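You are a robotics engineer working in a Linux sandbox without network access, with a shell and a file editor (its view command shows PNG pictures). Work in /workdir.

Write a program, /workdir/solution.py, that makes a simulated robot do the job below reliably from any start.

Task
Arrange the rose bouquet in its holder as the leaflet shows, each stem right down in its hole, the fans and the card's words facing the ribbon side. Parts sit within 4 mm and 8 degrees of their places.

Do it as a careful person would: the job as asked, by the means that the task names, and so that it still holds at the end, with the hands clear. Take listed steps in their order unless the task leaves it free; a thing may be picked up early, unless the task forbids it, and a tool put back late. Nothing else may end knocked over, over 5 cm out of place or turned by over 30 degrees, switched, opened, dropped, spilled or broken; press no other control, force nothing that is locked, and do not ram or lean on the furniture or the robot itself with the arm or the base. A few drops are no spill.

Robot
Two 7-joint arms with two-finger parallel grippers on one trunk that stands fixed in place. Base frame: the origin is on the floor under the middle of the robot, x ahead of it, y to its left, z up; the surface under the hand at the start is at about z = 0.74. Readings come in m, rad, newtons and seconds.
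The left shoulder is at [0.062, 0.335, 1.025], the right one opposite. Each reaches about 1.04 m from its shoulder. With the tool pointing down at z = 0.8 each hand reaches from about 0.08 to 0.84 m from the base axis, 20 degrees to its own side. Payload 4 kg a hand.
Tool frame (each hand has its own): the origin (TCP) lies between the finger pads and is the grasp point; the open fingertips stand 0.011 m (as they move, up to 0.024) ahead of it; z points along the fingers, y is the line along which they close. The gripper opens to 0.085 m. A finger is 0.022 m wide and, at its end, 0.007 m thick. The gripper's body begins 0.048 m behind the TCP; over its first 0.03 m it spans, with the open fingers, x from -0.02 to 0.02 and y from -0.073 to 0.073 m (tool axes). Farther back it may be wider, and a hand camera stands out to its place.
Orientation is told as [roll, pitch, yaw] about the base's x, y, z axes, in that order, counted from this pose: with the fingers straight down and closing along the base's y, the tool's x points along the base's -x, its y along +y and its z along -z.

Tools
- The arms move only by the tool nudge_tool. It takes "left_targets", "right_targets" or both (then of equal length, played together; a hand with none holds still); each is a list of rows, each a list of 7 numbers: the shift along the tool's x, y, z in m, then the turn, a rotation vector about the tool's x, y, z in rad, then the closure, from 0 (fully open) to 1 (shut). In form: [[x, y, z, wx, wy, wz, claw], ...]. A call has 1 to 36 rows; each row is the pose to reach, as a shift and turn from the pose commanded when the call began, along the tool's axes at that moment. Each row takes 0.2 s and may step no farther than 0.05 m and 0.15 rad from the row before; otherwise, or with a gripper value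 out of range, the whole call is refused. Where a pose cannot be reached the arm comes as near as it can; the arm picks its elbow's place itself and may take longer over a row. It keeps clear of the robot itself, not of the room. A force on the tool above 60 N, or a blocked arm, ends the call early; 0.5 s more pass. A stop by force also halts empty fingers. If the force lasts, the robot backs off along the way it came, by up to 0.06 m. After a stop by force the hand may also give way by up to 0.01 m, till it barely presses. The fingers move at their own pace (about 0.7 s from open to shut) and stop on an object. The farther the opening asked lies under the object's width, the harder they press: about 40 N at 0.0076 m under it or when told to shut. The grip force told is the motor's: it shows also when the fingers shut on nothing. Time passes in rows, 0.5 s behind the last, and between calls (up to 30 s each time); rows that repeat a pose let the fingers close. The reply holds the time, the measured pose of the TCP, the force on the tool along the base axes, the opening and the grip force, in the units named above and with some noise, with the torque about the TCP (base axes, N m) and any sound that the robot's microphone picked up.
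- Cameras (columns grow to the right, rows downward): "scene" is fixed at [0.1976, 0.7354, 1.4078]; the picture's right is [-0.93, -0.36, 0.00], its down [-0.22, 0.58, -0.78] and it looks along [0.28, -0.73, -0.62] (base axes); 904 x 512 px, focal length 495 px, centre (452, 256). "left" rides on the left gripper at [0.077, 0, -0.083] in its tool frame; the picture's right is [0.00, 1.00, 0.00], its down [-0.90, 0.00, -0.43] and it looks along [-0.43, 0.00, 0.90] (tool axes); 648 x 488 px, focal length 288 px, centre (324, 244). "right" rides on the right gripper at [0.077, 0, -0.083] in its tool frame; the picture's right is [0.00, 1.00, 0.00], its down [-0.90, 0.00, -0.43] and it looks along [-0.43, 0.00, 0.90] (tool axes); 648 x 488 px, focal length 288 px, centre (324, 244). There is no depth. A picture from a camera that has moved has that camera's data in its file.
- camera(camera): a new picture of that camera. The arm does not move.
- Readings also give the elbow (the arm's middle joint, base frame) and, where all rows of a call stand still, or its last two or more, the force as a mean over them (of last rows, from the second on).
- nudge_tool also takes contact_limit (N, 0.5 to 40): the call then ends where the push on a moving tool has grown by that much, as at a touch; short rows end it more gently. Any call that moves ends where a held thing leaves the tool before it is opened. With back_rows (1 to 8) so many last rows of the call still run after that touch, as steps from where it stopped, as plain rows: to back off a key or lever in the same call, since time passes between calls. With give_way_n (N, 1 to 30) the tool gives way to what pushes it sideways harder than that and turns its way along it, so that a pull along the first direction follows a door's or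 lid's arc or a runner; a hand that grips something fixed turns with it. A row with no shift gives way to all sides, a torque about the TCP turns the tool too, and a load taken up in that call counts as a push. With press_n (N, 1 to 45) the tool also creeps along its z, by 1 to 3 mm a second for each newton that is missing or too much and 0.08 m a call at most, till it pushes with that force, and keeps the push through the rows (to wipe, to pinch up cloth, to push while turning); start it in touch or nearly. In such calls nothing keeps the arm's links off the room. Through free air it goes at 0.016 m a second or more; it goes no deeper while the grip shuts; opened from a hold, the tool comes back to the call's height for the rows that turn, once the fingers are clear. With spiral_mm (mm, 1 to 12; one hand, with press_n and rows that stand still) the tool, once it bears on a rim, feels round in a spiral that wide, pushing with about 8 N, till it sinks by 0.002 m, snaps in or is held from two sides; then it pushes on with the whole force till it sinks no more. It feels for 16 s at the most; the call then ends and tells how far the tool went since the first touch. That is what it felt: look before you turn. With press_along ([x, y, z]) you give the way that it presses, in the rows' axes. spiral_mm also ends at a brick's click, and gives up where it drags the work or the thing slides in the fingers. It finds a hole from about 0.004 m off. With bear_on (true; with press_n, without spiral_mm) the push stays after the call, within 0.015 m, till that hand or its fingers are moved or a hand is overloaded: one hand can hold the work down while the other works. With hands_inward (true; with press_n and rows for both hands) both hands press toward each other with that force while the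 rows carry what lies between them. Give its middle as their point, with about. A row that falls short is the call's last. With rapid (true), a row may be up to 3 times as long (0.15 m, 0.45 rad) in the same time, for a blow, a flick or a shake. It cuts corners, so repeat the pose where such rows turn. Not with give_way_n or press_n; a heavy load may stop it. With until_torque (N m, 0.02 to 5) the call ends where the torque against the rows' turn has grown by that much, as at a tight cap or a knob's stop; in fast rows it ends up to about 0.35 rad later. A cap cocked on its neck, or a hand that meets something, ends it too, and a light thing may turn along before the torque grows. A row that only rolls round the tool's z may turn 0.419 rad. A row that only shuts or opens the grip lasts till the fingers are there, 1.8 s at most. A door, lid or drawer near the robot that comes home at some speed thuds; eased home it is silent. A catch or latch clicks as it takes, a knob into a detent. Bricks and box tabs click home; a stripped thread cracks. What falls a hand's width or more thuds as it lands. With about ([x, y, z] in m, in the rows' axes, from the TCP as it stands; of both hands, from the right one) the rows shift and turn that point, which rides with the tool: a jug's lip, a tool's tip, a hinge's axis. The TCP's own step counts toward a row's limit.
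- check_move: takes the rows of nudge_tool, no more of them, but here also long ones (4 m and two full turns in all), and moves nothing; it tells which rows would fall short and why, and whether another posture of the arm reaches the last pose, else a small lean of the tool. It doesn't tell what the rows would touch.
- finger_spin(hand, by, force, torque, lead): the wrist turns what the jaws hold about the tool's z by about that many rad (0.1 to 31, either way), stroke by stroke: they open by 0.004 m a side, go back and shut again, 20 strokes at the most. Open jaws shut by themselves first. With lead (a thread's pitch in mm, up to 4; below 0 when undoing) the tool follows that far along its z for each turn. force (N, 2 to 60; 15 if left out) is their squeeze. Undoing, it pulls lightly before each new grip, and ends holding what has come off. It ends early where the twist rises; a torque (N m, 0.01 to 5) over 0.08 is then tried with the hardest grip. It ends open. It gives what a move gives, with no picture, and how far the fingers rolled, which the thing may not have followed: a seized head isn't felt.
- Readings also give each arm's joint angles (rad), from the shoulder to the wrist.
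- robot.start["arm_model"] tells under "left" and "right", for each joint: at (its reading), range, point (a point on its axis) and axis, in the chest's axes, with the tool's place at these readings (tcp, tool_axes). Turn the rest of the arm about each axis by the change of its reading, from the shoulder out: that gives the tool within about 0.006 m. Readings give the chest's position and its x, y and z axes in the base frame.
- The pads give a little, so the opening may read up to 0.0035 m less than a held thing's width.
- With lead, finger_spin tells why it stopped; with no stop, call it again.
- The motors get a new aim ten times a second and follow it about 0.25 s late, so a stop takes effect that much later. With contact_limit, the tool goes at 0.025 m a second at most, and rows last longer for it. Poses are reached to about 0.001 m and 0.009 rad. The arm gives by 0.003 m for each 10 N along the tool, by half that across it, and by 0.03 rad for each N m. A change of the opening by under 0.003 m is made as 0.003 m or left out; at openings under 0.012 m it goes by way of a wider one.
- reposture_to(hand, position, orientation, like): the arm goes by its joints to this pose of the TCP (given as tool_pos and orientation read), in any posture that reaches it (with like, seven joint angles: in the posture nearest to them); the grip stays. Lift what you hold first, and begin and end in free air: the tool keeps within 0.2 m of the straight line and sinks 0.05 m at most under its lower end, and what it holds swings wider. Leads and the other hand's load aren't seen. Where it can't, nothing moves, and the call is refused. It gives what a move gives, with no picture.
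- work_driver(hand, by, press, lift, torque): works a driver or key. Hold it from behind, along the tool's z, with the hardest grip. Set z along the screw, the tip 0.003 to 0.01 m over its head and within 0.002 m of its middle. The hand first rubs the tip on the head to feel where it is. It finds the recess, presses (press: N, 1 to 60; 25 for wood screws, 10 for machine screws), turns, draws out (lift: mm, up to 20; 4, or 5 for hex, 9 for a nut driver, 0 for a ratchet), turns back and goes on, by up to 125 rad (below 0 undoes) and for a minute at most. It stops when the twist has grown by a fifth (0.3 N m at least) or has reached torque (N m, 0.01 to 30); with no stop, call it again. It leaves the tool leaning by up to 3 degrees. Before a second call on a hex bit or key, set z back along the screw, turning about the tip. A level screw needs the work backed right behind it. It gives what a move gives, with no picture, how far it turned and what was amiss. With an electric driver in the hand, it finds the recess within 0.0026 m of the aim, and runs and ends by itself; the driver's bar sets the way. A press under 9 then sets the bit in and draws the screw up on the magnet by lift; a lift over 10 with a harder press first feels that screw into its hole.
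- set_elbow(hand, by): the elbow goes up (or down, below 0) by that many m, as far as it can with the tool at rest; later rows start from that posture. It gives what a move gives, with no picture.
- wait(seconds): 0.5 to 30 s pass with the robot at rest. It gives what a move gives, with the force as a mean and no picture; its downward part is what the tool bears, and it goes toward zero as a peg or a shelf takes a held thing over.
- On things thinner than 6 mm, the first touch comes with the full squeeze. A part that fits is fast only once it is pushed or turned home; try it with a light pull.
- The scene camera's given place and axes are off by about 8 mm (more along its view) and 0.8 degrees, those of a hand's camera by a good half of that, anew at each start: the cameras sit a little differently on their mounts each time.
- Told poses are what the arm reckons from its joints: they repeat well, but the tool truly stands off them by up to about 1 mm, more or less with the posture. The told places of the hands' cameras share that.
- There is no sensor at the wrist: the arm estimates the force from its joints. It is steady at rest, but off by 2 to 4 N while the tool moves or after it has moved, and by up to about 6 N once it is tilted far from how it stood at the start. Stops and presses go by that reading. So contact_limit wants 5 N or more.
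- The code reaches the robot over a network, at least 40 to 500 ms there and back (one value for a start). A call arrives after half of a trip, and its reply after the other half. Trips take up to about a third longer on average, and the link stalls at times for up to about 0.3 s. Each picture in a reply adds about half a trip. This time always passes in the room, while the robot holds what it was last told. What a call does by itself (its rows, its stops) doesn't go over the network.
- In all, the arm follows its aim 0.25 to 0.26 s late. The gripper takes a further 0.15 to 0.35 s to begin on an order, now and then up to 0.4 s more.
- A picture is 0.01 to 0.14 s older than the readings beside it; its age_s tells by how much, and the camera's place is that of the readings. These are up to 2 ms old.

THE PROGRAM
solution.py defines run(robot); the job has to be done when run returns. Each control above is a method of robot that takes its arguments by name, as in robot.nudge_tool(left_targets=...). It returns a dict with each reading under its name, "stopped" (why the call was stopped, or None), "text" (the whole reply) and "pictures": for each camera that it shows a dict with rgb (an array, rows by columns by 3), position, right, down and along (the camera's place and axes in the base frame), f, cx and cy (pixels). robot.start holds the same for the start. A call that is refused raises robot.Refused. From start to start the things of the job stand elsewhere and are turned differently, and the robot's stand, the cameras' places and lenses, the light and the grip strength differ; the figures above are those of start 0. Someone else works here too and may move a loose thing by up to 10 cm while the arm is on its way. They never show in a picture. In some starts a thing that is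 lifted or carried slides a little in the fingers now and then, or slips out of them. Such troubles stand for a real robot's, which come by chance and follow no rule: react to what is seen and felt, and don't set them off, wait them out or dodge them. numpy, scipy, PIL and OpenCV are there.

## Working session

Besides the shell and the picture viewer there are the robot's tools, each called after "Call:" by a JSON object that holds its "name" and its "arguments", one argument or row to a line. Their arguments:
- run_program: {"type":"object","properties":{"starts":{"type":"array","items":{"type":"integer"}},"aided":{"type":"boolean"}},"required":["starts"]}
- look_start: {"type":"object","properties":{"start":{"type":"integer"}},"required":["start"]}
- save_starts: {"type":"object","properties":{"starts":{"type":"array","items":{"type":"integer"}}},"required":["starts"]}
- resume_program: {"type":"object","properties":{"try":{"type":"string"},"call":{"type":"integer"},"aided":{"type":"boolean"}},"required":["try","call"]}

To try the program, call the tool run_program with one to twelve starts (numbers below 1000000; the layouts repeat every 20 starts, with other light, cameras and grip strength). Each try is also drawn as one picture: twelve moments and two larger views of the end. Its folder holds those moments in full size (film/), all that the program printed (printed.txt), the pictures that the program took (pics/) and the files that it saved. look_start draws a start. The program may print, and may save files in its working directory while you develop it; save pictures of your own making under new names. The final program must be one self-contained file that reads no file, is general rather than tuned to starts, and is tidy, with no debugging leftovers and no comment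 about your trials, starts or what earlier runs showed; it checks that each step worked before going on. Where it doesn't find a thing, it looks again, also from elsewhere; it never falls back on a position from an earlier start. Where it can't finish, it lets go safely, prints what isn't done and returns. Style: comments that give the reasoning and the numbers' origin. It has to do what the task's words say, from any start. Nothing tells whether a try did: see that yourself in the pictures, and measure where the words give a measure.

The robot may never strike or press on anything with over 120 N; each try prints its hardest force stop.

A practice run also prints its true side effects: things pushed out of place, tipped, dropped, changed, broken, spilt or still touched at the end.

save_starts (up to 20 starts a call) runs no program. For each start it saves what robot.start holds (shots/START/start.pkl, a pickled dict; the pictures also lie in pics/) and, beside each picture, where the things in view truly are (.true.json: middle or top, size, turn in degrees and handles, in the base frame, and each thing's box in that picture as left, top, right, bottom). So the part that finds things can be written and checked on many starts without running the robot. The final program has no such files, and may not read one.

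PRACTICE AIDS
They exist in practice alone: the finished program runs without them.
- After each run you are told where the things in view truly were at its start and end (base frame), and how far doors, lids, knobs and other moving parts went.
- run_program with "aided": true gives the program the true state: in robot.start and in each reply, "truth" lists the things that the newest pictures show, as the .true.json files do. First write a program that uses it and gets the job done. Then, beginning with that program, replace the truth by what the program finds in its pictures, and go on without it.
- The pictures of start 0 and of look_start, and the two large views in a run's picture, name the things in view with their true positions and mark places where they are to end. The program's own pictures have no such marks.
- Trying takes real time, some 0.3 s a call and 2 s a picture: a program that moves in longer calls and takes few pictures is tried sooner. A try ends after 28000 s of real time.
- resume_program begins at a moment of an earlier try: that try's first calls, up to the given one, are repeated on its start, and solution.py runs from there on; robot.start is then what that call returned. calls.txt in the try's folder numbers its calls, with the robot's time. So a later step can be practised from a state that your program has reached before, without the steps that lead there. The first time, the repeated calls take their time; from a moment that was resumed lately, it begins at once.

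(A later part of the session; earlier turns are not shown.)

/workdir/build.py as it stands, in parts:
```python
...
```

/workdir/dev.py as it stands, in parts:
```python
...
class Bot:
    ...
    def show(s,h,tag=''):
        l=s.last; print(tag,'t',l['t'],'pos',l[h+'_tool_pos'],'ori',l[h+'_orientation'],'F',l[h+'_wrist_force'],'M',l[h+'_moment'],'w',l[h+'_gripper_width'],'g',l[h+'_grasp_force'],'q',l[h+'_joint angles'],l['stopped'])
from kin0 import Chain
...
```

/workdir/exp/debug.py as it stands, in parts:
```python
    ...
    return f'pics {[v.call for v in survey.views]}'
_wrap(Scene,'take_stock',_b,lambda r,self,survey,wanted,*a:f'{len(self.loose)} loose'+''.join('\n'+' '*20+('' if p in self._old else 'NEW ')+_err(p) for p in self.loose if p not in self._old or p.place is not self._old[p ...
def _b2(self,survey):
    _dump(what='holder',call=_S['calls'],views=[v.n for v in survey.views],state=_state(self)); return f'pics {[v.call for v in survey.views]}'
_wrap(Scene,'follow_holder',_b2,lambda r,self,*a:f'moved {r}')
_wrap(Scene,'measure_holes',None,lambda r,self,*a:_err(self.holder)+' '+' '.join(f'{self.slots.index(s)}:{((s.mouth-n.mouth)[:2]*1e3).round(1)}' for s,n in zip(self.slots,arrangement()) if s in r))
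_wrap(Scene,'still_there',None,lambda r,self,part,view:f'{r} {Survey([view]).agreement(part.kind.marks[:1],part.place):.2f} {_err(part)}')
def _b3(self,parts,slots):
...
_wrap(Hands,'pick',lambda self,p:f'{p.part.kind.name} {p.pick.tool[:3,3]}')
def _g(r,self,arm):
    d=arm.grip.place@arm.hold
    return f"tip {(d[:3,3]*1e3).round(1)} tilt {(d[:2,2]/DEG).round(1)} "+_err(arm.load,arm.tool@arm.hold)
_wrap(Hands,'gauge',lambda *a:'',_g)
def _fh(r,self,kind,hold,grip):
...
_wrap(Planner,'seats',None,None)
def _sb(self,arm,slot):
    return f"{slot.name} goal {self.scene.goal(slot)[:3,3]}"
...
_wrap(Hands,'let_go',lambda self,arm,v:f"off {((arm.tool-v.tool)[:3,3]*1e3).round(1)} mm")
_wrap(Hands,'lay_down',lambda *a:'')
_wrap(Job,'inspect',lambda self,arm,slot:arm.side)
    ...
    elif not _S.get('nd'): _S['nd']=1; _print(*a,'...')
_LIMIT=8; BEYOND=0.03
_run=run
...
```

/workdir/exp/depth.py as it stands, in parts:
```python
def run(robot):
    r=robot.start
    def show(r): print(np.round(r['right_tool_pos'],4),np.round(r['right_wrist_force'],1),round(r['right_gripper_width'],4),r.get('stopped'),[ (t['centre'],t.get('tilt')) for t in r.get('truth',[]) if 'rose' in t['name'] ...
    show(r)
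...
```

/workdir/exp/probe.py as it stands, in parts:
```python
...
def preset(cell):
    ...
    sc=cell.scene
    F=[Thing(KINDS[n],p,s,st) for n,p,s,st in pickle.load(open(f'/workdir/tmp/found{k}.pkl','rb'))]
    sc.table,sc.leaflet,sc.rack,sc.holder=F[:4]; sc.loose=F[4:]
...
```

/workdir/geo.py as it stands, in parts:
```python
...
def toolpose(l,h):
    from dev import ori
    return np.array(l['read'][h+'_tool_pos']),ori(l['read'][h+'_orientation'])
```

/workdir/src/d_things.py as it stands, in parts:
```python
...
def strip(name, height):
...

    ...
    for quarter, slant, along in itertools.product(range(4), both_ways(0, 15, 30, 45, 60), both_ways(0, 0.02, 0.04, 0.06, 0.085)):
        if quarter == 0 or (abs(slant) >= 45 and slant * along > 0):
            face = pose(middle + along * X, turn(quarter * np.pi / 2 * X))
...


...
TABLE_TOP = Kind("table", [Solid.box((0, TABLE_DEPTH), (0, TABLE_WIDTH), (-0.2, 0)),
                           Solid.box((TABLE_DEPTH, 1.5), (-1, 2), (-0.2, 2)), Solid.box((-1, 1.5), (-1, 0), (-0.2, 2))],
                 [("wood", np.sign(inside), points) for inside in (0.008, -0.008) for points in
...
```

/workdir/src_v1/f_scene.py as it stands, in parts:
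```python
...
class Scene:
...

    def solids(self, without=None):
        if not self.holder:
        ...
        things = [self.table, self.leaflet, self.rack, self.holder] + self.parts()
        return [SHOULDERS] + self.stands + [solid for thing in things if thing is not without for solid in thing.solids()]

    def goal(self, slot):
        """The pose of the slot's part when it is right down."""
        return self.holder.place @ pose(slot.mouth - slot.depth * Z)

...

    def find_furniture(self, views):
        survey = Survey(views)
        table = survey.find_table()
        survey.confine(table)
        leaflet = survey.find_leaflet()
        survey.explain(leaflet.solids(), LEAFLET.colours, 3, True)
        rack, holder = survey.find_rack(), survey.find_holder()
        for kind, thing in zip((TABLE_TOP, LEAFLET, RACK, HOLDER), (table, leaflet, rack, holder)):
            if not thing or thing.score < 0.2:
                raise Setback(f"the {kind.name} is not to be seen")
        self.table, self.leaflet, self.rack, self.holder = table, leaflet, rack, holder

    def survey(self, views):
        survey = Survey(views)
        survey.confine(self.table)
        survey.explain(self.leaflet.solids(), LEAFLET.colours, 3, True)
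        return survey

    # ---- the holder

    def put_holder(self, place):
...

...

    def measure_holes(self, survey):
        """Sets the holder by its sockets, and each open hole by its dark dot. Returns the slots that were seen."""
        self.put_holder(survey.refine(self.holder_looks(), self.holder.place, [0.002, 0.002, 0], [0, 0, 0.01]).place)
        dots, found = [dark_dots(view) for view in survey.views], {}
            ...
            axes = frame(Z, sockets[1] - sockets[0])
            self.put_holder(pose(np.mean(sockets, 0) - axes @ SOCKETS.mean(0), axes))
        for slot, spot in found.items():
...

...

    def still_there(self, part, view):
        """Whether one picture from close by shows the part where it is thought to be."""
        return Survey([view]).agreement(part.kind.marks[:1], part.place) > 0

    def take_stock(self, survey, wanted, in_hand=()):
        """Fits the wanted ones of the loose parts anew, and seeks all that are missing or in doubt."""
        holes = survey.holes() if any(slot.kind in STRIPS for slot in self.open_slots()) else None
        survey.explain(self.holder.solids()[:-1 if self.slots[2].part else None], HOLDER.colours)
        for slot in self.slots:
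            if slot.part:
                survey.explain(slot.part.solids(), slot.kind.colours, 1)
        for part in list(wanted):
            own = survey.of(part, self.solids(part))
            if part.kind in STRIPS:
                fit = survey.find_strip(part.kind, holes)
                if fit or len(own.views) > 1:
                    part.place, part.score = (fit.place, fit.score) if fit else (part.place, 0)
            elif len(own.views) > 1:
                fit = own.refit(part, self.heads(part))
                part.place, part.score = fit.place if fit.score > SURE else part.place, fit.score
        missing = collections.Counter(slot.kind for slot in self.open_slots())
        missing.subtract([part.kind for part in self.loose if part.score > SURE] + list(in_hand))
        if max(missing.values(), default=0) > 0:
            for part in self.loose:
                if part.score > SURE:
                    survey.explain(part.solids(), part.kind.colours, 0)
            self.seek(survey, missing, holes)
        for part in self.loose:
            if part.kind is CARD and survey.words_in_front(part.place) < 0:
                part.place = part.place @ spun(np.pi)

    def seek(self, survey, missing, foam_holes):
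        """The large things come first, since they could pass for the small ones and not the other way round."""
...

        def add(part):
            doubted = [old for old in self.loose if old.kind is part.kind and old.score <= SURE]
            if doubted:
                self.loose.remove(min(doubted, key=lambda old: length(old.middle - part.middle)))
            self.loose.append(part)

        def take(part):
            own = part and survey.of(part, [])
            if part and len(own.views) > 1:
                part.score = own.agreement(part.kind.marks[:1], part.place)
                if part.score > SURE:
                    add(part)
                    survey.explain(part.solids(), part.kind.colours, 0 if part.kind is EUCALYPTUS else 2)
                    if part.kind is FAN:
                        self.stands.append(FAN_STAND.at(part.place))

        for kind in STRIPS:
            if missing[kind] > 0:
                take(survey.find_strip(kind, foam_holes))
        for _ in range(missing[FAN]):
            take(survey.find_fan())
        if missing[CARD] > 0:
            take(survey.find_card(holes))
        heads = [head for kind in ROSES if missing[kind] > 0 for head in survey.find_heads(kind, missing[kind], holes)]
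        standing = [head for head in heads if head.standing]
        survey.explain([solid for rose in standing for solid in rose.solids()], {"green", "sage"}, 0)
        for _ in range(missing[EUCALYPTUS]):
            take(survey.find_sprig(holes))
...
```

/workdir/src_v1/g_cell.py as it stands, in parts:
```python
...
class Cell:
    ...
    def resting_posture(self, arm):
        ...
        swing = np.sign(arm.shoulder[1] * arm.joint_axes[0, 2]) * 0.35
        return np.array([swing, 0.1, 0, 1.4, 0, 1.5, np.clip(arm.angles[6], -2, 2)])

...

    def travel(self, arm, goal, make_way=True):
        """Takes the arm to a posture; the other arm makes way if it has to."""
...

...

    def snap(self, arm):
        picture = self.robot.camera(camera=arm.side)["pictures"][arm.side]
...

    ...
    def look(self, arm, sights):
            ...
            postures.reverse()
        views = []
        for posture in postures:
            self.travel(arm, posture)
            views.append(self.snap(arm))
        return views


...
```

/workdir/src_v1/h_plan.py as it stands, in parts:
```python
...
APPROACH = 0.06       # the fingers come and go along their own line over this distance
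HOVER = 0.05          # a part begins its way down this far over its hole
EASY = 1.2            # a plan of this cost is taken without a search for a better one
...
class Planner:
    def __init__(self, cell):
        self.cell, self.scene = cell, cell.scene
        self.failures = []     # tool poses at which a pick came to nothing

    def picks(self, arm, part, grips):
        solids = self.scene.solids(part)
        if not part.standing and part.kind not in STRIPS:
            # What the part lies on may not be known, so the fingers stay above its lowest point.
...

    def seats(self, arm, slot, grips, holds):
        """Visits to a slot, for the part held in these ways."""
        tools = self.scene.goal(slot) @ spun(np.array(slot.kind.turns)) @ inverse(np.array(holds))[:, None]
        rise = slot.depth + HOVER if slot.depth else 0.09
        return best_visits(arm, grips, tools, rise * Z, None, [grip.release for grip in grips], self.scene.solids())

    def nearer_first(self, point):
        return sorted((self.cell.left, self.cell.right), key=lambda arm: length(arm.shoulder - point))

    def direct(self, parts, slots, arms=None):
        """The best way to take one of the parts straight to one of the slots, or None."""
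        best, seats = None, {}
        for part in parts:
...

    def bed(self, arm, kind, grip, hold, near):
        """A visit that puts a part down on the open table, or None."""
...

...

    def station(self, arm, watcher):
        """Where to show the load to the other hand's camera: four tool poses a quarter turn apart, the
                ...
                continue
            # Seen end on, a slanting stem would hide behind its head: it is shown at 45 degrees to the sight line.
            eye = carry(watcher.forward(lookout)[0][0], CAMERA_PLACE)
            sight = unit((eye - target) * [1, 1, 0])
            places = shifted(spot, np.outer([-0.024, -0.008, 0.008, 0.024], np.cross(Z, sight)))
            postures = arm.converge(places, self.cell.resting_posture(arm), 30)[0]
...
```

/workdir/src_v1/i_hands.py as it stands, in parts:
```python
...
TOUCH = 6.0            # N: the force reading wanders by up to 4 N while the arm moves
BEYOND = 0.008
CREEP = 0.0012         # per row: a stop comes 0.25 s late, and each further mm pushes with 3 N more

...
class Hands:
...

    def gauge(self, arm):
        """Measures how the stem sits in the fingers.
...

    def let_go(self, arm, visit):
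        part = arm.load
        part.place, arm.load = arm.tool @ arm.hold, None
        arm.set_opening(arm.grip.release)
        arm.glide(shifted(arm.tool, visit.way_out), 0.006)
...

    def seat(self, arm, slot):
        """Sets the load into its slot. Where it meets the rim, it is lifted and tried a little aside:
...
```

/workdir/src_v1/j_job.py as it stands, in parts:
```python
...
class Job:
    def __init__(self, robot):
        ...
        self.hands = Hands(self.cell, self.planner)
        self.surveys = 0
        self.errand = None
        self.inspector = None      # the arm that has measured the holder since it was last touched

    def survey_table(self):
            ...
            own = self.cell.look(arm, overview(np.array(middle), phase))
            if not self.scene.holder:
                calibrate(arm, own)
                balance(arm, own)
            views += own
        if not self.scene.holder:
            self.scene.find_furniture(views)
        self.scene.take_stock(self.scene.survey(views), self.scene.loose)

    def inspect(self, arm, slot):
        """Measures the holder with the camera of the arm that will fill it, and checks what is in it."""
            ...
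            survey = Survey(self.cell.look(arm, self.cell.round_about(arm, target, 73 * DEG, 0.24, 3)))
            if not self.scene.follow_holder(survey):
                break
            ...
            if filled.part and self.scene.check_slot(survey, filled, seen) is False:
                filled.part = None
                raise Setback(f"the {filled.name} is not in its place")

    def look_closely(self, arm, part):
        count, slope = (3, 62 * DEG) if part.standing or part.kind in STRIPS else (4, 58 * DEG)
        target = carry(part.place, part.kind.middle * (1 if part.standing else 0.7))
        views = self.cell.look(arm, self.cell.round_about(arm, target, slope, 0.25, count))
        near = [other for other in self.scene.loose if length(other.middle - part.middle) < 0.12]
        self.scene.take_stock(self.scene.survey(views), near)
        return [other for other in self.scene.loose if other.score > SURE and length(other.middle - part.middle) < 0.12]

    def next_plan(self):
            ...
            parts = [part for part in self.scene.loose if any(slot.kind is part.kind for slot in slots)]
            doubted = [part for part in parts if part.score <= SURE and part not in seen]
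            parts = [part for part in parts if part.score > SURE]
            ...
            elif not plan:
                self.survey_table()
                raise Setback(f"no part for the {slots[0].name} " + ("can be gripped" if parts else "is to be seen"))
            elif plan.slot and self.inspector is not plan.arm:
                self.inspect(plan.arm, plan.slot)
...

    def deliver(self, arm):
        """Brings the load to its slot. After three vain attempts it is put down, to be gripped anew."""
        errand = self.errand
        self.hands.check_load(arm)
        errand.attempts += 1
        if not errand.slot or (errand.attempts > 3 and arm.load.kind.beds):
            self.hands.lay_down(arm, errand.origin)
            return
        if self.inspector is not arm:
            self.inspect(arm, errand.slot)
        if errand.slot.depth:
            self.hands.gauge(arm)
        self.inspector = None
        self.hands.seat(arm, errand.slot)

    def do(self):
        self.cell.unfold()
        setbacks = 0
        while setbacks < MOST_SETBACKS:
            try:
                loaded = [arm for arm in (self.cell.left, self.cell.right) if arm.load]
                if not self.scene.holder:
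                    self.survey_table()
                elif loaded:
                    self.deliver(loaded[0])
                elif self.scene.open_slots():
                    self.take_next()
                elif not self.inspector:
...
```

```bash
cd /workdir && python3 - <<'EOF'
from ed import *
sub('d','if quarter == 0 or (abs(slant) >= 45 and slant * along > 0):','if slant * along > 0 if abs(slant) >= 45 else quarter == 0:     # a hand that slants far leans outward')
sub('d','Solid.box((-1, 1.5), (-1, 0), (-0.2, 2))','Solid.box((-1, 1.5), (-1, 0.01), (-0.2, 2))')
# ---------------- scene
sub('f','return self.holder.place @ pose(slot.mouth - slot.depth * Z)','return (self.rack if slot.in_rack else self.holder).place @ pose(slot.mouth - slot.depth * Z)')
span('f','    def find_furniture(','    def survey(self','''    def find_furniture(self, views):
        """Finds the table, the leaflet, the rack and the holder, or follows them if they are known."""
        survey = Survey(views)
        table = self.table or survey.find_table()
        survey.confine(table)
        leaflet = survey.find_leaflet()
        if self.holder:
            self.leaflet = leaflet if leaflet.score > 0.3 else self.leaflet
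            survey.explain(self.leaflet.solids(), LEAFLET.colours, 3, True)
            self.follow(survey, self.rack)
            self.follow(survey, self.holder)
            return
        survey.explain(leaflet.solids(), LEAFLET.colours, 3, True)
        rack, holder = survey.find_rack(), survey.find_holder()
        for kind, thing in zip((TABLE_TOP, LEAFLET, RACK, HOLDER), (table, leaflet, rack, holder)):
            if not thing or thing.score < 0.2:
                raise Setback(f"the {kind.name} is not to be seen")
        self.table, self.leaflet, self.rack, self.holder = table, leaflet, rack, holder

''')
span('f','    # ---- the holder','    def measure_holes(','''    # ---- the holder and the rack

    def put(self, base, place):
        """Takes note that the holder or the rack stands here, with all that stands in it."""
        floor = base.solids()[-1]
        for part in self.parts():
            if part.standing and floor.distance(np.r_[part.place[:2, 3], TABLE]) < 0.015:
                part.place = place @ inverse(base.place) @ part.place
        base.place = place

    def looks(self, base):
        """The holder is taken as one thing with the strips that are in it."""
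        strips = [slot for slot in self.slots if slot.part and slot.kind in STRIPS and base is self.holder]
        edges = lattice(np.linspace(-0.1, 0.1, 9), [-0.019, 0.019], 0)
        return replace(base.kind, marks=base.kind.marks + [("green", 0.5, slot.mouth + edges) for slot in strips])

    def follow(self, survey, base):
        """Looks whether the holder or the rack fits the pictures much better somewhere else, and returns whether it does."""
        looks, place = self.looks(base), base.place
        steps, yaw = np.arange(-0.12, 0.125, 0.012), np.arctan2(place[1, 0], place[0, 0])
        here = survey.refine(looks, place, [0.002, 0.002, 0], [0, 0, 0.01])
        if here.score > 0.25 and length(here.middle - base.middle) < 0.005:
            return False
        found = survey.find_level(looks, place[:3, 3] + lattice(steps, steps, 0), yaw + np.arange(-42, 43, 6) * DEG, 4)
        corners = lattice([-0.1, 0.1], [-0.07, 0.07], 0)
        moved = found.score > max(0.25, survey.agreement(looks.marks, place) + 0.15) and \\
            length(carry(found.place, corners) - carry(place, corners)).max() > 0.005
        if moved:
            self.put(base, found.place)
        return moved

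    def parking(self, kind):
        """The holes of the rack that have nothing near them, as slots for a part of this kind."""
        others = [solid for part in self.loose for solid in part.solids()]
        rooms = clearance(carry(self.rack.place, RACK_HOLES)[:, None] + np.outer([0.03, 0.06, 0.1], Z), others)
        return [Slot(0, f"{kind.name} in the rack", kind, hole + RACK_DEPTH * Z, RACK_DEPTH, in_rack=True) for hole in RACK_HOLES[rooms > 0.03]]

''')
sub('f','self.put_holder(survey.refine(self.holder_looks(), self.holder.place, [0.002, 0.002, 0], [0, 0, 0.01]).place)','self.put(self.holder, survey.refine(self.looks(self.holder), self.holder.place, [0.002, 0.002, 0], [0, 0, 0.01]).place)')
sub('f','self.put_holder(pose(np.mean(sockets','self.put(self.holder, pose(np.mean(sockets')
span('f','    def still_there(','    def seek(','''    def still_there(self, part, view):
        """Whether a picture from close by shows anything but bare wood where the part is thought to be.
        Its colour can't be asked for: the hand's shadow may turn it black."""
        return Survey([view]).rate(part.kind.marks[:1], 1, part.place[None])[0] > -0.45

    def take_stock(self, survey, wanted):
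        """Fits the wanted ones of the loose parts anew, and seeks all that are missing or in doubt."""
        holes = survey.holes() if any(slot.kind in STRIPS for slot in self.open_slots()) else None
        survey.explain(self.holder.solids()[:-1 if self.slots[2].part else None], HOLDER.colours)
        for slot in self.slots:
            if slot.part:
                survey.explain(slot.part.solids(), slot.kind.colours, 1)
        for part in wanted:
            own = survey.of(part, self.solids(part))
            if len(own.views) > 1 and part.kind in STRIPS:
                part.score = 0
            elif len(own.views) > 1:
                fit = own.refit(part, self.heads(part))
                part.place, part.score = fit.place if fit.certain else part.place, fit.score
        missing = collections.Counter(slot.kind for slot in self.open_slots())
        missing.subtract(part.kind for part in self.loose if part.certain)
        if max(missing.values(), default=0) > 0:
            for part in self.loose:
                if part.certain:
                    survey.explain(part.solids(), part.kind.colours, 0)
            self.seek(survey, missing, holes)
        for part in self.loose:
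            if part.kind is CARD and survey.words_in_front(part.place) < 0:
                part.place = part.place @ spun(np.pi)

''')
span('f','        def add(part):','        for _ in range(missing[FAN])','''        def add(part):
            doubted = [old for old in self.loose if old.kind is part.kind and not old.certain]
            if doubted:
                old = min(doubted, key=lambda old: length(old.middle - part.middle))
                part.laid = old.laid
                self.loose.remove(old)
            self.loose.append(part)
            missing[part.kind] -= 1

        def take(part):
            own = part and survey.of(part, [])
            if part and len(own.views) > 1:
                part.score = own.agreement(part.kind.marks[:1], part.place)
                if part.certain:
                    add(part)
                    survey.explain(part.solids(), part.kind.colours, 2 if part.kind in (CARD, FAN) else 0)
                    if part.kind is FAN:
                        self.stands.append(FAN_STAND.at(part.place))

        for kind in STRIPS[::-1]:
            if missing[kind] > 0:
                known = [solid for part in self.parts() if part.kind in STRIPS and part.certain for solid in part.solids()]
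                take(survey.find_upright_strip(kind, foam_holes[clearance(foam_holes[:, None], known) > 0.006]))
        for kind in STRIPS[::-1]:
            if missing[kind] > 0:
                take(survey.find_toppled_strip(kind))
''')
# ---------------- cell
sub('g','return np.array([swing, 0.1, 0, 1.4, 0, 1.5, np.clip(arm.angles[6], -2, 2)])','return np.r_[swing, HIGH_POSTURE, np.clip(arm.angles[6], -2, 2)]')
span('g','    def travel(','    def snap(','''    def reach(self, arm, goal, make_way=True):
        """Takes the arm to a posture, if there is a way; the other arm makes way if it has to."""
        other = self.other(arm)
        way = None
        if arm.room(goal[None], other.solids())[0] > 0.03 or not make_way:
            way = arm.route(goal, self.scene.solids() + other.solids())
        if way is None and make_way and self.rest(other):
            way = arm.route(goal, self.scene.solids() + other.solids())
        if way is not None:
            arm.follow(way)
        return way is not None

    def travel(self, arm, goal, make_way=True):
        if not self.reach(arm, goal, make_way):
            raise Setback(f"no clear way for the {arm.side} arm")

    def rest(self, arm):
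        return self.reach(arm, self.resting_posture(arm), make_way=False)

''')
sub('g','''        views = []
        for posture in postures:
            self.travel(arm, posture)
            views.append(self.snap(arm))
        return views
''','''        views = [self.snap(arm) for posture in postures if self.reach(arm, posture)]
        if len(views) < 2:
            raise Setback(f"the {arm.side} camera can't get a look")
        return views
''')
# ---------------- planner
sub('h','HOVER = 0.05          # a part begins its way down this far over its hole','HOVER = 0.03          # a part begins its way down this far over what stands round its place')
sub('h','''        self.failures = []     # tool poses at which a pick came to nothing
''','''        self.failures = []     # tool poses at which a pick came to nothing
        self.slack = 0.0       # by how much the hand may nudge other flowers aside in a pick
''')
sub('h','''        solids = self.scene.solids(part)
        if not part.standing''','''        yielding = [other for other in self.scene.loose if other is not part and other.kind not in STRIPS]
        solids = self.scene.solids(part, *yielding) + [solid.grown(-self.slack) for other in yielding for solid in other.solids()]
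        if not part.standing''')
sub('f','def solids(self, without=None):','def solids(self, *without):')
sub('f','if thing is not without for','if thing not in without for')
span('h','    def seats(','    def nearer_first(','''    def seats(self, arm, slot, grips, holds):
        """Visits to a slot, for the part held in these ways."""
        goal, solids = self.scene.goal(slot), self.scene.solids()
        turns = np.arange(8) * np.pi / 4 if slot.in_rack else np.array(slot.kind.turns)
        tools = goal @ spun(turns) @ inverse(np.array(holds))[:, None]
        lowest = goal[2, 3] - (0 if slot.depth else slot.kind.size)
        tops = [part.place[2, 3] + part.kind.size for part in self.scene.parts()
                if part.kind in ROSES and part.standing and length(part.middle - goal[:3, 3]) < 0.2]
        rise = max(tops + [TABLE + 0.075, lowest + slot.depth]) + HOVER - lowest
        return best_visits(arm, grips, tools, rise * Z, None, [grip.release for grip in grips], solids)

''')
span('h','    def bed(self','    def station(self','''    def beds(self, arm, kind, grip, hold, near):
        """Visits that put a part down on the open table, each with the pose that it then lies in."""
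        table, holder = self.scene.table, self.scene.holder
        spots = carry(table.place, lattice(np.arange(0.11, 0.6, 0.03), np.arange(0.16, 1.4, 0.03), 0))
        things = self.scene.solids(table) + table.solids()[1:] + [Solid.rod(0.17, *carry(holder.place, np.outer([0, 0.1], Z)))]
        rooms = clearance(spots[:, None] + 0.06 * Z, things, 0.15)
        costs = length(spots - near) + 2 * np.abs(length((spots - arm.shoulder)[:, :2]) - 0.5) - 8 * rooms
        solids, skins = self.scene.solids(), [solid.skin(0.02) for solid in kind.solids]
        for _ in range(5 * bool(kind.beds)):
            spot = spots[np.argmin(costs)]
            costs[length(spots - spot) < 0.08] = np.inf
            place = pose(spot) @ spun(np.arctan2(*(arm.shoulder - spot)[1::-1]))
            releases, rests = (place @ np.array([getattr(bed, name) for bed in kind.beds]) for name in ("release", "rest"))
            gaps = skin_gaps(skins, rests, things, 0.04)
            surcharge = [bed.cost for bed in kind.beds] + np.where(gaps > 0.01, 2 * ramp(gaps, 0.04, 0.01), np.inf)
            tools = shifted(releases[:, None] @ spun(np.array(kind.turns)) @ inverse(hold), 0.002 * Z)
            visits = best_visits(arm, range(len(tools)), tools, 0.05 * Z, None, [grip.release] * len(tools), solids, surcharge[:, None])
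            for number in sorted(visits, key=lambda number: visits[number].cost)[:3]:
                yield visits[number], Thing(kind, rests[number])

    def bed(self, arm, near):
        """The best of these for the load: one from which it can go straight to its slot."""
        kind, best = arm.load.kind, (np.inf, None, None)
        slots = [slot for slot in self.scene.open_slots() if slot.kind is kind]
        for visit, part in self.beds(arm, kind, arm.grip, arm.hold, near):
            onward = self.direct([part], [slot for slot in slots if slot.step == slots[0].step])
            best = min(best, (visit.cost + (onward.cost if onward else 10), visit, part), key=lambda option: option[0])
            if best[0] < DETOUR + 1:
                break
        return best[1:]

    def detour(self, part):
        """The best way to move a part to where it can be gripped better, or is out of the way; or None."""
        if not part.kind.beds:
            plan = self.direct([part], self.scene.parking(part.kind))
            return plan and replace(plan, cost=plan.cost + DETOUR)
        plans = [Plan(arm, part, grip, pick, None, grip.cost + pick.cost + DETOUR * (1 + part.laid) + 2 * rank)
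                 for rank, arm in enumerate(self.nearer_first(part.middle - 0.1 * Y))
                 for grip, pick in self.picks(arm, part, part.kind.grips).items()]
        best = None
        # A flower that is held from its top can't be laid flat.
        for plan in sorted(plans, key=lambda plan: plan.cost + 2 * (part.kind not in STRIPS and abs(plan.grip.place[2, 2]) > 0.8))[:8]:
            if not best or plan.cost < best.cost - 0.5:
                visit, _ = next(self.beds(plan.arm, part.kind, plan.grip, inverse(plan.grip.place), part.middle), (None, None))
                if visit and (not best or plan.cost + visit.cost < best.cost):
                    best = replace(plan, cost=plan.cost + visit.cost)
        return best

    def choose(self, parts, slots):
        """The next move toward filling one of the slots with one of the parts, or None."""
        def gap(other):
            return clearance(np.vstack([solid.skin(0.02) for part in parts for solid in part.solids()])[None], other.solids(), 1)[0]

        plan = None
        for self.slack in (0, 0.004, 0.009) if parts else ():
            plan = self.direct(sorted(parts, key=lambda part: not part.standing), slots)
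            if not plan or plan.cost > DETOUR + 1:
                detours = [self.detour(part) for part in parts if part.kind.beds]
                plan = min(filter(None, [plan] + detours), key=lambda plan: plan.cost, default=None)
            if not plan:
                # None of them can be gripped, so what is nearest to them is taken away.
                others = [other for other in self.scene.loose if other not in parts and other.laid < 2 and gap(other) < 0.08]
                plan = next(filter(None, map(self.detour, sorted(others, key=gap))), None)
            if plan:
                break
        self.slack = 0.0
        return plan

''')
span('h','    def station(self','            # Seen end on','''    def station(self, arm, watcher, raised):
        """Where to show the load to the other hand's camera, with nothing between them: four tool poses
        a quarter turn apart, the posture for the first of them, and the watcher's posture."""
        kind, side, solids = arm.load.kind, np.sign(arm.shoulder[1]), self.scene.solids()
        load = np.vstack([solid.skin(0.02) for solid in arm.load.solids(arm.hold)])
        swept = [Solid.rod(length(load[:, :2]).max() + 0.02, 0, load[:, 2].max()), Solid.rod(0.09, -0.08, 0.02), Solid.rod(0.125, -0.17, -0.08)]
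        swept_skin = np.vstack([solid.skin(0.03) for solid in swept])
        # Well in from the table's edge, which a part that slips out should not roll over.
        ahead = max(self.scene.table.place[0, 3] + 0.13, 0.38) + np.arange(0, 0.13, 0.04)
        heights = TABLE + 0.13 + raised + load[:, 2].max() + np.arange(0, 0.16, 0.025)
        spots = pose(lattice(ahead, side * np.arange(0.1, 0.45, 0.05), heights), TOOL_AT_REST)
        spots = spots[clearance(carry(spots, swept_skin), solids, 0.03) > 0.02]
        costs = 3 * spots[:, 2, 3] + length(spots[:, :2, 3] - [0.46, 0.22 * side])
        for spot in spots[np.argsort(costs)[::9][:20]]:
            tip, target = (carry(spot, carry(arm.hold, along * Z)[2] * Z) for along in (0, min(kind.bare / 2, 0.04)))
            azimuth = np.arctan2(*(watcher.shoulder + 0.2 * X - target)[1::-1])
            blocked = solids + [solid.at(spot) for solid in swept + HAND_SOLIDS[-1:]]
            lookout = self.cell.viewpoint(watcher, target, azimuth, 8 * DEG, 0.25, blocked)
            if lookout is None:
                continue
''')
sub('h','''            places = shifted(spot, np.outer([-0.024''','''            wide = length(arm.hold[:2, 3]) + 0.03
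            stems = tip + lattice(np.linspace(-wide, wide, 7), 0, [-0.015, 0.01, 0.04]) @ frame(Z, np.cross(Z, sight)).T
            if any(solid.grown(0.005).hides(eye, stems).any() for solid in solids):
                continue
            places = shifted(spot, np.outer([-0.024''')
# ---------------- hands
span('i','    def gauge(self','    def let_go(self','''    def gauge_strip(self, arm):
        view = self.cell.snap(arm)
        view.told = inverse(arm.tool) @ view.told
        found = find_held_strip(view, arm.load.kind, inverse(arm.grip.place))
        if not found.certain:
            raise Setback(f"the holes of the {arm.load.kind.name} are not to be seen in the hand")
        arm.hold = found.place

    def gauge_stem(self, arm, raised):
        """Measures how the stem sits in the fingers.

        The other hand's camera stands still while the wrist spins in quarter turns, so its own error
        cancels. The hand steps aside each time: the stem is what differs between the pictures.
        """
        kind, watcher = arm.load.kind, self.cell.other(arm)
        tools, posture, lookout = self.planner.station(arm, watcher, raised)
        self.cell.travel(arm, posture)
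        self.cell.travel(watcher, lookout, make_way=False)
        views = []
        for tool in tools:
            arm.glide(tool)
            self.check_load(arm)
            view = self.cell.snap(watcher)
            view.told = inverse(arm.tool) @ view.told
            views.append(view)
        found = Survey(views, change_evidence(views)).find_held(kind, arm.hold, arm.grip)
        if not found.certain:
            raise Setback(f"the stem of the {kind.name} is not to be seen in the hand")
        arm.hold = found.place

''')
span('i','    def seat(self',None,'''    def sink(self, arm, slot, down):
        """Lowers the load from just over its slot. Returns how far short of the bottom it is held up."""
        depth = slot.depth or STRIP_DEPTHS[slot.kind]
        touched = (arm.glide(shifted(down, (depth - 0.012) * Z), CREEP, contact_limit=TOUCH)
                   or arm.glide(shifted(down, -BEYOND * Z), 1.5 * CREEP, contact_limit=TOUCH + 2))
        if touched and HOME < (arm.tool - down)[2, 3] < slot.depth - ENTERED:      # it rubs in its hole
            touched = arm.glide(shifted(down, -BEYOND * Z), CREEP, contact_limit=2 * TOUCH)
        self.check_load(arm)
        return (arm.tool - down)[2, 3] if touched else -np.inf

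    def seat(self, arm, slot, visit):
        """Sets the load into its slot. Where it meets the rim, it is lifted and tried a little aside:
        sliding it over the foam would turn it in the fingers."""
        base = self.scene.rack if slot.in_rack else self.scene.holder
        self.cell.travel(arm, visit.posture)
        self.check_load(arm)
        if self.scene.follow(Survey([self.cell.snap(arm)]), base):
            raise Setback(f"the {base.kind.name} is no longer where it was seen")
        place, over = visit.tool @ arm.hold, ((slot.depth or STRIP_DEPTHS[slot.kind]) + 0.007) * Z
        for number, aside in enumerate([0 * Z] + (ring(0.0025, 6) + ring(0.0045, 5) if slot.depth else ring(0.0015, 4))):
            if not slot.depth:
                self.gauge_strip(arm)
            down = shifted(place @ inverse(arm.hold), aside)
            if not number and self.feel(arm, shifted(down, over), 0) > 0.005:
                break
            arm.glide(shifted(down, over))
            short = self.sink(arm, slot, down)
            # A stem that is well in its hole is let go: pulled out again, it could lift the foam with it.
            if -BEYOND < short < max(HOME, slot.depth - ENTERED):
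                arm.glide(shifted(arm.tool, 0.001 * Z))
                return replace(self.let_go(arm, visit), place=place, standing=True, score=1.0)
            arm.glide(shifted(arm.tool, (over - (arm.tool - down)[:3, 3]) * Z), 0.004)
            if short < 0:
                break
        arm.glide(shifted(visit.tool, visit.way_in), 0.005)
        raise Setback(f"the {slot.name} did not go down")

    def lay_down(self, arm, near):
        visit, lying = self.planner.bed(arm, near)
        if not visit:
            raise Setback(f"no place to lay the {arm.load.kind.name} down")
        self.cell.travel(arm, visit.posture)
        self.check_load(arm)
        self.feel(arm, shifted(visit.tool, -0.002 * Z), 0.02)
        return replace(lying, laid=self.let_go(arm, visit).laid)
''')
sub('i','BEYOND = 0.008\n','''HOME = 0.005           # a part that is stopped this near the bottom has reached it
BEYOND = 0.010         # one that goes this far past the bottom has missed its place
ENTERED = 0.013        # a stem that is this deep is in its hole, and not just in the rim
''')
sub('i','''        part = arm.load
        part.place, arm.load = arm.tool @ arm.hold, None
''','''        part, arm.load = arm.load, None
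''')
# ---------------- job
sub('j','''        self.surveys = 0
''','''        self.surveys = 0
        self.survey_due = True
''')
sub('j','''        if not self.scene.holder:
            self.scene.find_furniture(views)
        self.scene.take_stock(self.scene.survey(views), self.scene.loose)
''','''        self.scene.find_furniture(views)
        self.scene.take_stock(self.scene.survey(views), list(self.scene.loose))
        self.survey_due = False
''')
sub('j','self.scene.follow_holder(survey)','self.scene.follow(survey, self.scene.holder)')
sub('j','''        near = [other for other in self.scene.loose if length(other.middle - part.middle) < 0.12]
        self.scene.take_stock(self.scene.survey(views), near)
        return [other for other in self.scene.loose if other.score > SURE and''','''        survey = self.scene.survey(views)
        if length(self.scene.rack.middle - target) < 0.2:
            self.scene.follow(survey, self.scene.rack)
        self.scene.take_stock(survey, [other for other in self.scene.loose if length(other.middle - part.middle) < 0.12])
        return [other for other in self.scene.loose if other.certain and''')
sub('j','if part.score <= SURE and part not in seen','if not part.certain and part not in seen')
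sub('j','if part.score > SURE]','if part.certain]')
sub('j','''                self.survey_table()
                raise Setback(f"no part''','''                self.survey_due = True
                raise Setback(f"no part''')
sub('j','elif plan.slot and self.inspector','elif plan.slot in self.scene.slots and self.inspector')
sub('j','target = carry(part.place, part.kind.middle * (1 if part.standing else 0.7))','target = part.middle if part.standing else carry(part.place, part.kind.middle * 0.7)')
span('j','    def deliver(','    def do(self)','''    def deliver(self, arm):
        """Brings the load to its slot. If that keeps failing it is put down, to be gripped anew."""
        errand, kind = self.errand, arm.load.kind
        self.hands.check_load(arm)
        errand.attempts += 1
        if errand.attempts > 3 and kind.beds:
            errand.slot = None
        slot = errand.slot
        if not slot:
            part = self.hands.lay_down(arm, errand.origin)
        else:
            if self.inspector is not arm and not slot.in_rack:
                self.inspect(arm, slot)
            if slot.depth:
                self.hands.gauge_stem(arm, 0.04 * (errand.attempts - 1))
            else:
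                self.hands.gauge_strip(arm)
            visit = self.planner.seats(arm, slot, [arm.grip], [arm.hold]).get(arm.grip)
            if not visit:
                errand.attempts = 3
                raise Setback(f"the {slot.name} can't be set in as it is held")
            self.inspector = None
            part = self.hands.seat(arm, slot, visit)
        if slot in self.scene.slots:
            slot.part = part
        else:
            self.scene.loose.append(replace(part, laid=part.laid + 1))

''')
sub('j','''                if not self.scene.holder:
                    self.survey_table()
                elif loaded:
                    self.deliver(loaded[0])
''','''                if loaded:
                    self.deliver(loaded[0])
                elif self.survey_due:
                    self.survey_table()
''')
sub('j','''                        arm.load = None
''','''                        arm.load, self.inspector, self.survey_due = None, None, True
''')
sub('j','''                filled.part = None
''','''                filled.part, self.survey_due = None, True
''')
# ---------------- debug
sub('exp/debug.py','p.score<=SURE','not p.certain')
sub('exp/debug.py','def _b2(self,survey):','def _b2(self,survey,base):')
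sub('exp/debug.py',"_wrap(Scene,'follow_holder',_b2,lambda r,self,*a:f'moved {r}')","_wrap(Scene,'follow',None,lambda r,self,survey,base:f'{base.kind.name} moved {r} {survey.agreement(self.looks(base).marks,base.place):.2f} '+_b2(self,survey,base))")
sub('exp/debug.py',"Survey([view]).agreement(part.kind.marks[:1],part.place)","Survey([view]).rate(part.kind.marks[:1],1,part.place[None])[0]")
sub('exp/debug.py',"def _g(r,self,arm):","def _g(r,self,arm,*a):")
sub('exp/debug.py',"_wrap(Hands,'gauge',lambda *a:'',_g)","_wrap(Hands,'gauge_stem',lambda *a:'',_g); _wrap(Hands,'gauge_strip',None,_g)")
sub('exp/debug.py',"def _sb(self,arm,slot):","def _sb(self,arm,slot,v):")
sub('exp/debug.py',"_wrap(Hands,'lay_down',lambda *a:'')","_wrap(Hands,'lay_down',lambda *a:'',lambda r,*a:_err(r))\n_route=Arm.route\ndef _r(self,goal,solids):\n    w=_route(self,goal,solids)\n    if w is None: _log('NO ROUTE',self.side); _dump(what='route',call=_S['calls'],side=self.side,q=self.angles,goal=goal,solids=[(s.place,s.half,s.is_round) for s in solids],width=self.width,load=self.load and self.load.kind.name,hold=self.hold)\n    return w\nArm.route=_r")
sub('exp/debug.py','BEYOND=0.03','BEYOND=0.02')
EOF
cat > t4.py <<'EOF'
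from off import *
KINDS={k.name:k for k in (RED,PINK,WHITE,EUCALYPTUS,CARD,FAN,LOW,MEDIUM,TALL,HOLDER,RACK,LEAFLET,TABLE_TOP)}
def setup(k):
    cell=Cell(FakeRobot(k)); sc=cell.scene
    F=[Thing(KINDS[n],p,s,st) for n,p,s,st in pickle.load(open(f'/workdir/tmp/found{k}.pkl','rb'))]
    sc.table,sc.leaflet,sc.rack,sc.holder=F[:4]; sc.loose=F[4:]
    sc.stands=[FAN_STAND.at(t.place) for t in sc.loose if t.kind is FAN]
    return cell,sc
def slant(g): return round(np.arctan2(-g.place[0,2],-g.place[2,2])/DEG)
def setq(arm,q):
    T=arm.forward(q)[0][0]; r=arm.readings; s=arm.side
    r[s+'_joint angles']=np.array(q); r[s+'_tool_pos']=T[:3,3]; r[s+'_orientation']=Rotation.from_matrix(T[:3,:3]@TOOL_AT_REST).as_euler('xyz')
def after(arm,v): setq(arm,arm.converge(shifted(v.tool,v.way_out)[None],arm.converge(v.tool[None],v.posture,10)[0],10)[0][0])
def play(cell,sc,routes=True):
    pl=Planner(cell); out=[]; ids={p:i for i,p in enumerate(sc.loose)}
    for a in (cell.left,cell.right): setq(a,cell.resting_posture(a)); a.follow=(lambda w,a=a:setq(a,w[-1]))
    def go(arm,q,what,**k):
        if routes and not cell.reach(arm,q,**k): out.append('!'+what)
        setq(arm,q)
    for it in range(40):
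        if not sc.open_slots(): break
        step=sc.open_slots()[0].step; slots=[s for s in sc.open_slots() if s.step==step]
        parts=[p for p in sc.loose if any(s.kind is p.kind for s in slots)]
        plan=pl.choose(parts,slots)
        if plan:
            slot,part,arm=plan.slot,plan.part,plan.arm
            if plan.cost>2.0 or slot not in sc.slots: out.append(f"{'' if slot in sc.slots else '~' if part in parts else '~~'}{part.kind.name[:2]}{ids[part]}{'' if part.standing or part.kind in STRIPS else '_'}{'s' if plan.grip.width==STEM else ''}{arm.side[0].upper()}{slant(plan.grip)}:{plan.cost:.1f}")
            arm.readings[arm.side+'_gripper_width']=plan.grip.opening
            go(arm,plan.pick.posture,'pick'); sc.loose.remove(part); arm.load,arm.grip,arm.hold=part,plan.grip,inverse(plan.grip.place); after(arm,plan.pick)
            arm.readings[arm.side+'_gripper_width']=plan.grip.width
            if slot:
                if slot.depth and routes:
                    try:
                        tools,q,lk=pl.station(arm,cell.other(arm),0); go(arm,q,'st'); go(cell.other(arm),lk,'watch',make_way=False)
                    except Setback: out.append('!station')
                v=pl.seats(arm,slot,[arm.grip],[arm.hold])[arm.grip]; new=Thing(part.kind,v.tool@arm.hold,1,True)
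            else: v,new=pl.bed(arm,part.middle)
            go(arm,v.posture,'seat' if slot else 'bed'); after(arm,v); arm.load=None
            if slot in sc.slots: slot.part=new
            else: new.laid=part.laid+1; ids[new]=ids[part]; sc.loose.append(new)
        else:
            slot=slots[0]; part=next((p for p in parts if p.kind is slot.kind),None)
            if part is None: out.append('MISS')
            else:
                gs=[g for g in part.kind.grips if g.final]
                out.append(f"**{part.kind.name[:2]}{ids[part]}"+str([(len(pl.picks(a,part,gs)),len(pl.picks(a,part,part.kind.grips)),len(pl.seats(a,slot,gs,[inverse(g.place) for g in gs]))) for a in (cell.left,cell.right)]).replace(' ',''))
                sc.loose.remove(part)
            slot.part=Thing(slot.kind,sc.goal(slot),1,True)
    return out
if __name__=='__main__':
  for k in map(int,sys.argv[1:]):
    t0=time.process_time(); print(k,' '.join(play(*setup(k))),round(time.process_time()-t0),flush=True)
EOF
python3 build.py lib; cat p2.sh; timeout 560 ./p2.sh t4.py 15 16 19 22 27 29
```

```text
#!/bin/bash
# p2.sh script args... : run halves in parallel
s=$1; shift; n=$(( ($#+1)/2 )); a=("$@")
python3 $s ${a[@]:0:$n} > tmp/o1.txt 2>&1 & sleep 1; python3 $s ${a[@]:$n} > tmp/o2.txt 2>&1; wait; cat tmp/o1.txt tmp/o2.txt
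15 ~pi16_R-110:3.3 pi16_R-30:2.5 re14_R60:2.7 ~wh10_R-110:2.6 wh10_R-50:3.2 ~wh13_sR77:4.1 wh13_R-30:2.1 ~re12_sR77:4.5 re12_R60:2.1 ~~ca5R0:2.7 ~re11_sR60:4.0 re11_R60:2.3 ~eu7_R90:3.0 eu7_R-60:2.3 eu6_R60:3.5 95
16 ta2L-15:4.0 ~~wh13_R-75:3.9 ~pi12_R90:3.6 pi12_R40:2.3 wh13_R-40:3.2 re16_R40:2.5 ~re14_sR77:4.4 ~eu6_R90:4.4 eu6_R60:3.3 71
19 pi14_L-40:2.6 ~~re15_R110:5.3 ~wh16_R-75:3.5 wh16_R-50:3.2 **wh13[(0,0,13),(0,0,14)] re15_R60:3.2 ~eu7_R90:2.6 eu7_R-50:2.2 66
22 ~~re15_R50:4.4 **wh13[(0,0,12),(0,0,14)] ~re14_sR77:3.5 re14_R50:2.5 ~eu6_R90:3.1 eu6_R60:3.4 ~eu5_R115:3.1 eu5_R60:3.3 MISS 78
27 ~pi16_R90:5.4 ~~wh12R-40:3.8 ~pi15_sR77:3.8 wh12_R-40:3.2 ~re14_R90:3.1 !bed ~re13_sR135:4.5 ~eu6_R115:2.6 eu6_R-60:2.3 ~eu7_R-115:2.7 eu7_R-60:2.3 90
29 ~pi13_sR90:3.3 ~~wh10R40:4.0 ~pi14_sR60:5.8 pi14_R-30:2.4 ~re16_R-90:2.6 re16_R-30:3.1 ~wh15_R-90:2.7 wh15_R-30:2.2 ~re12_sR-103:3.8 re12_R60:2.1 ~re11_sR-120:5.8 re11_R60:2.1 ~eu6_R90:2.8 eu6_L-40:2.1 98
```

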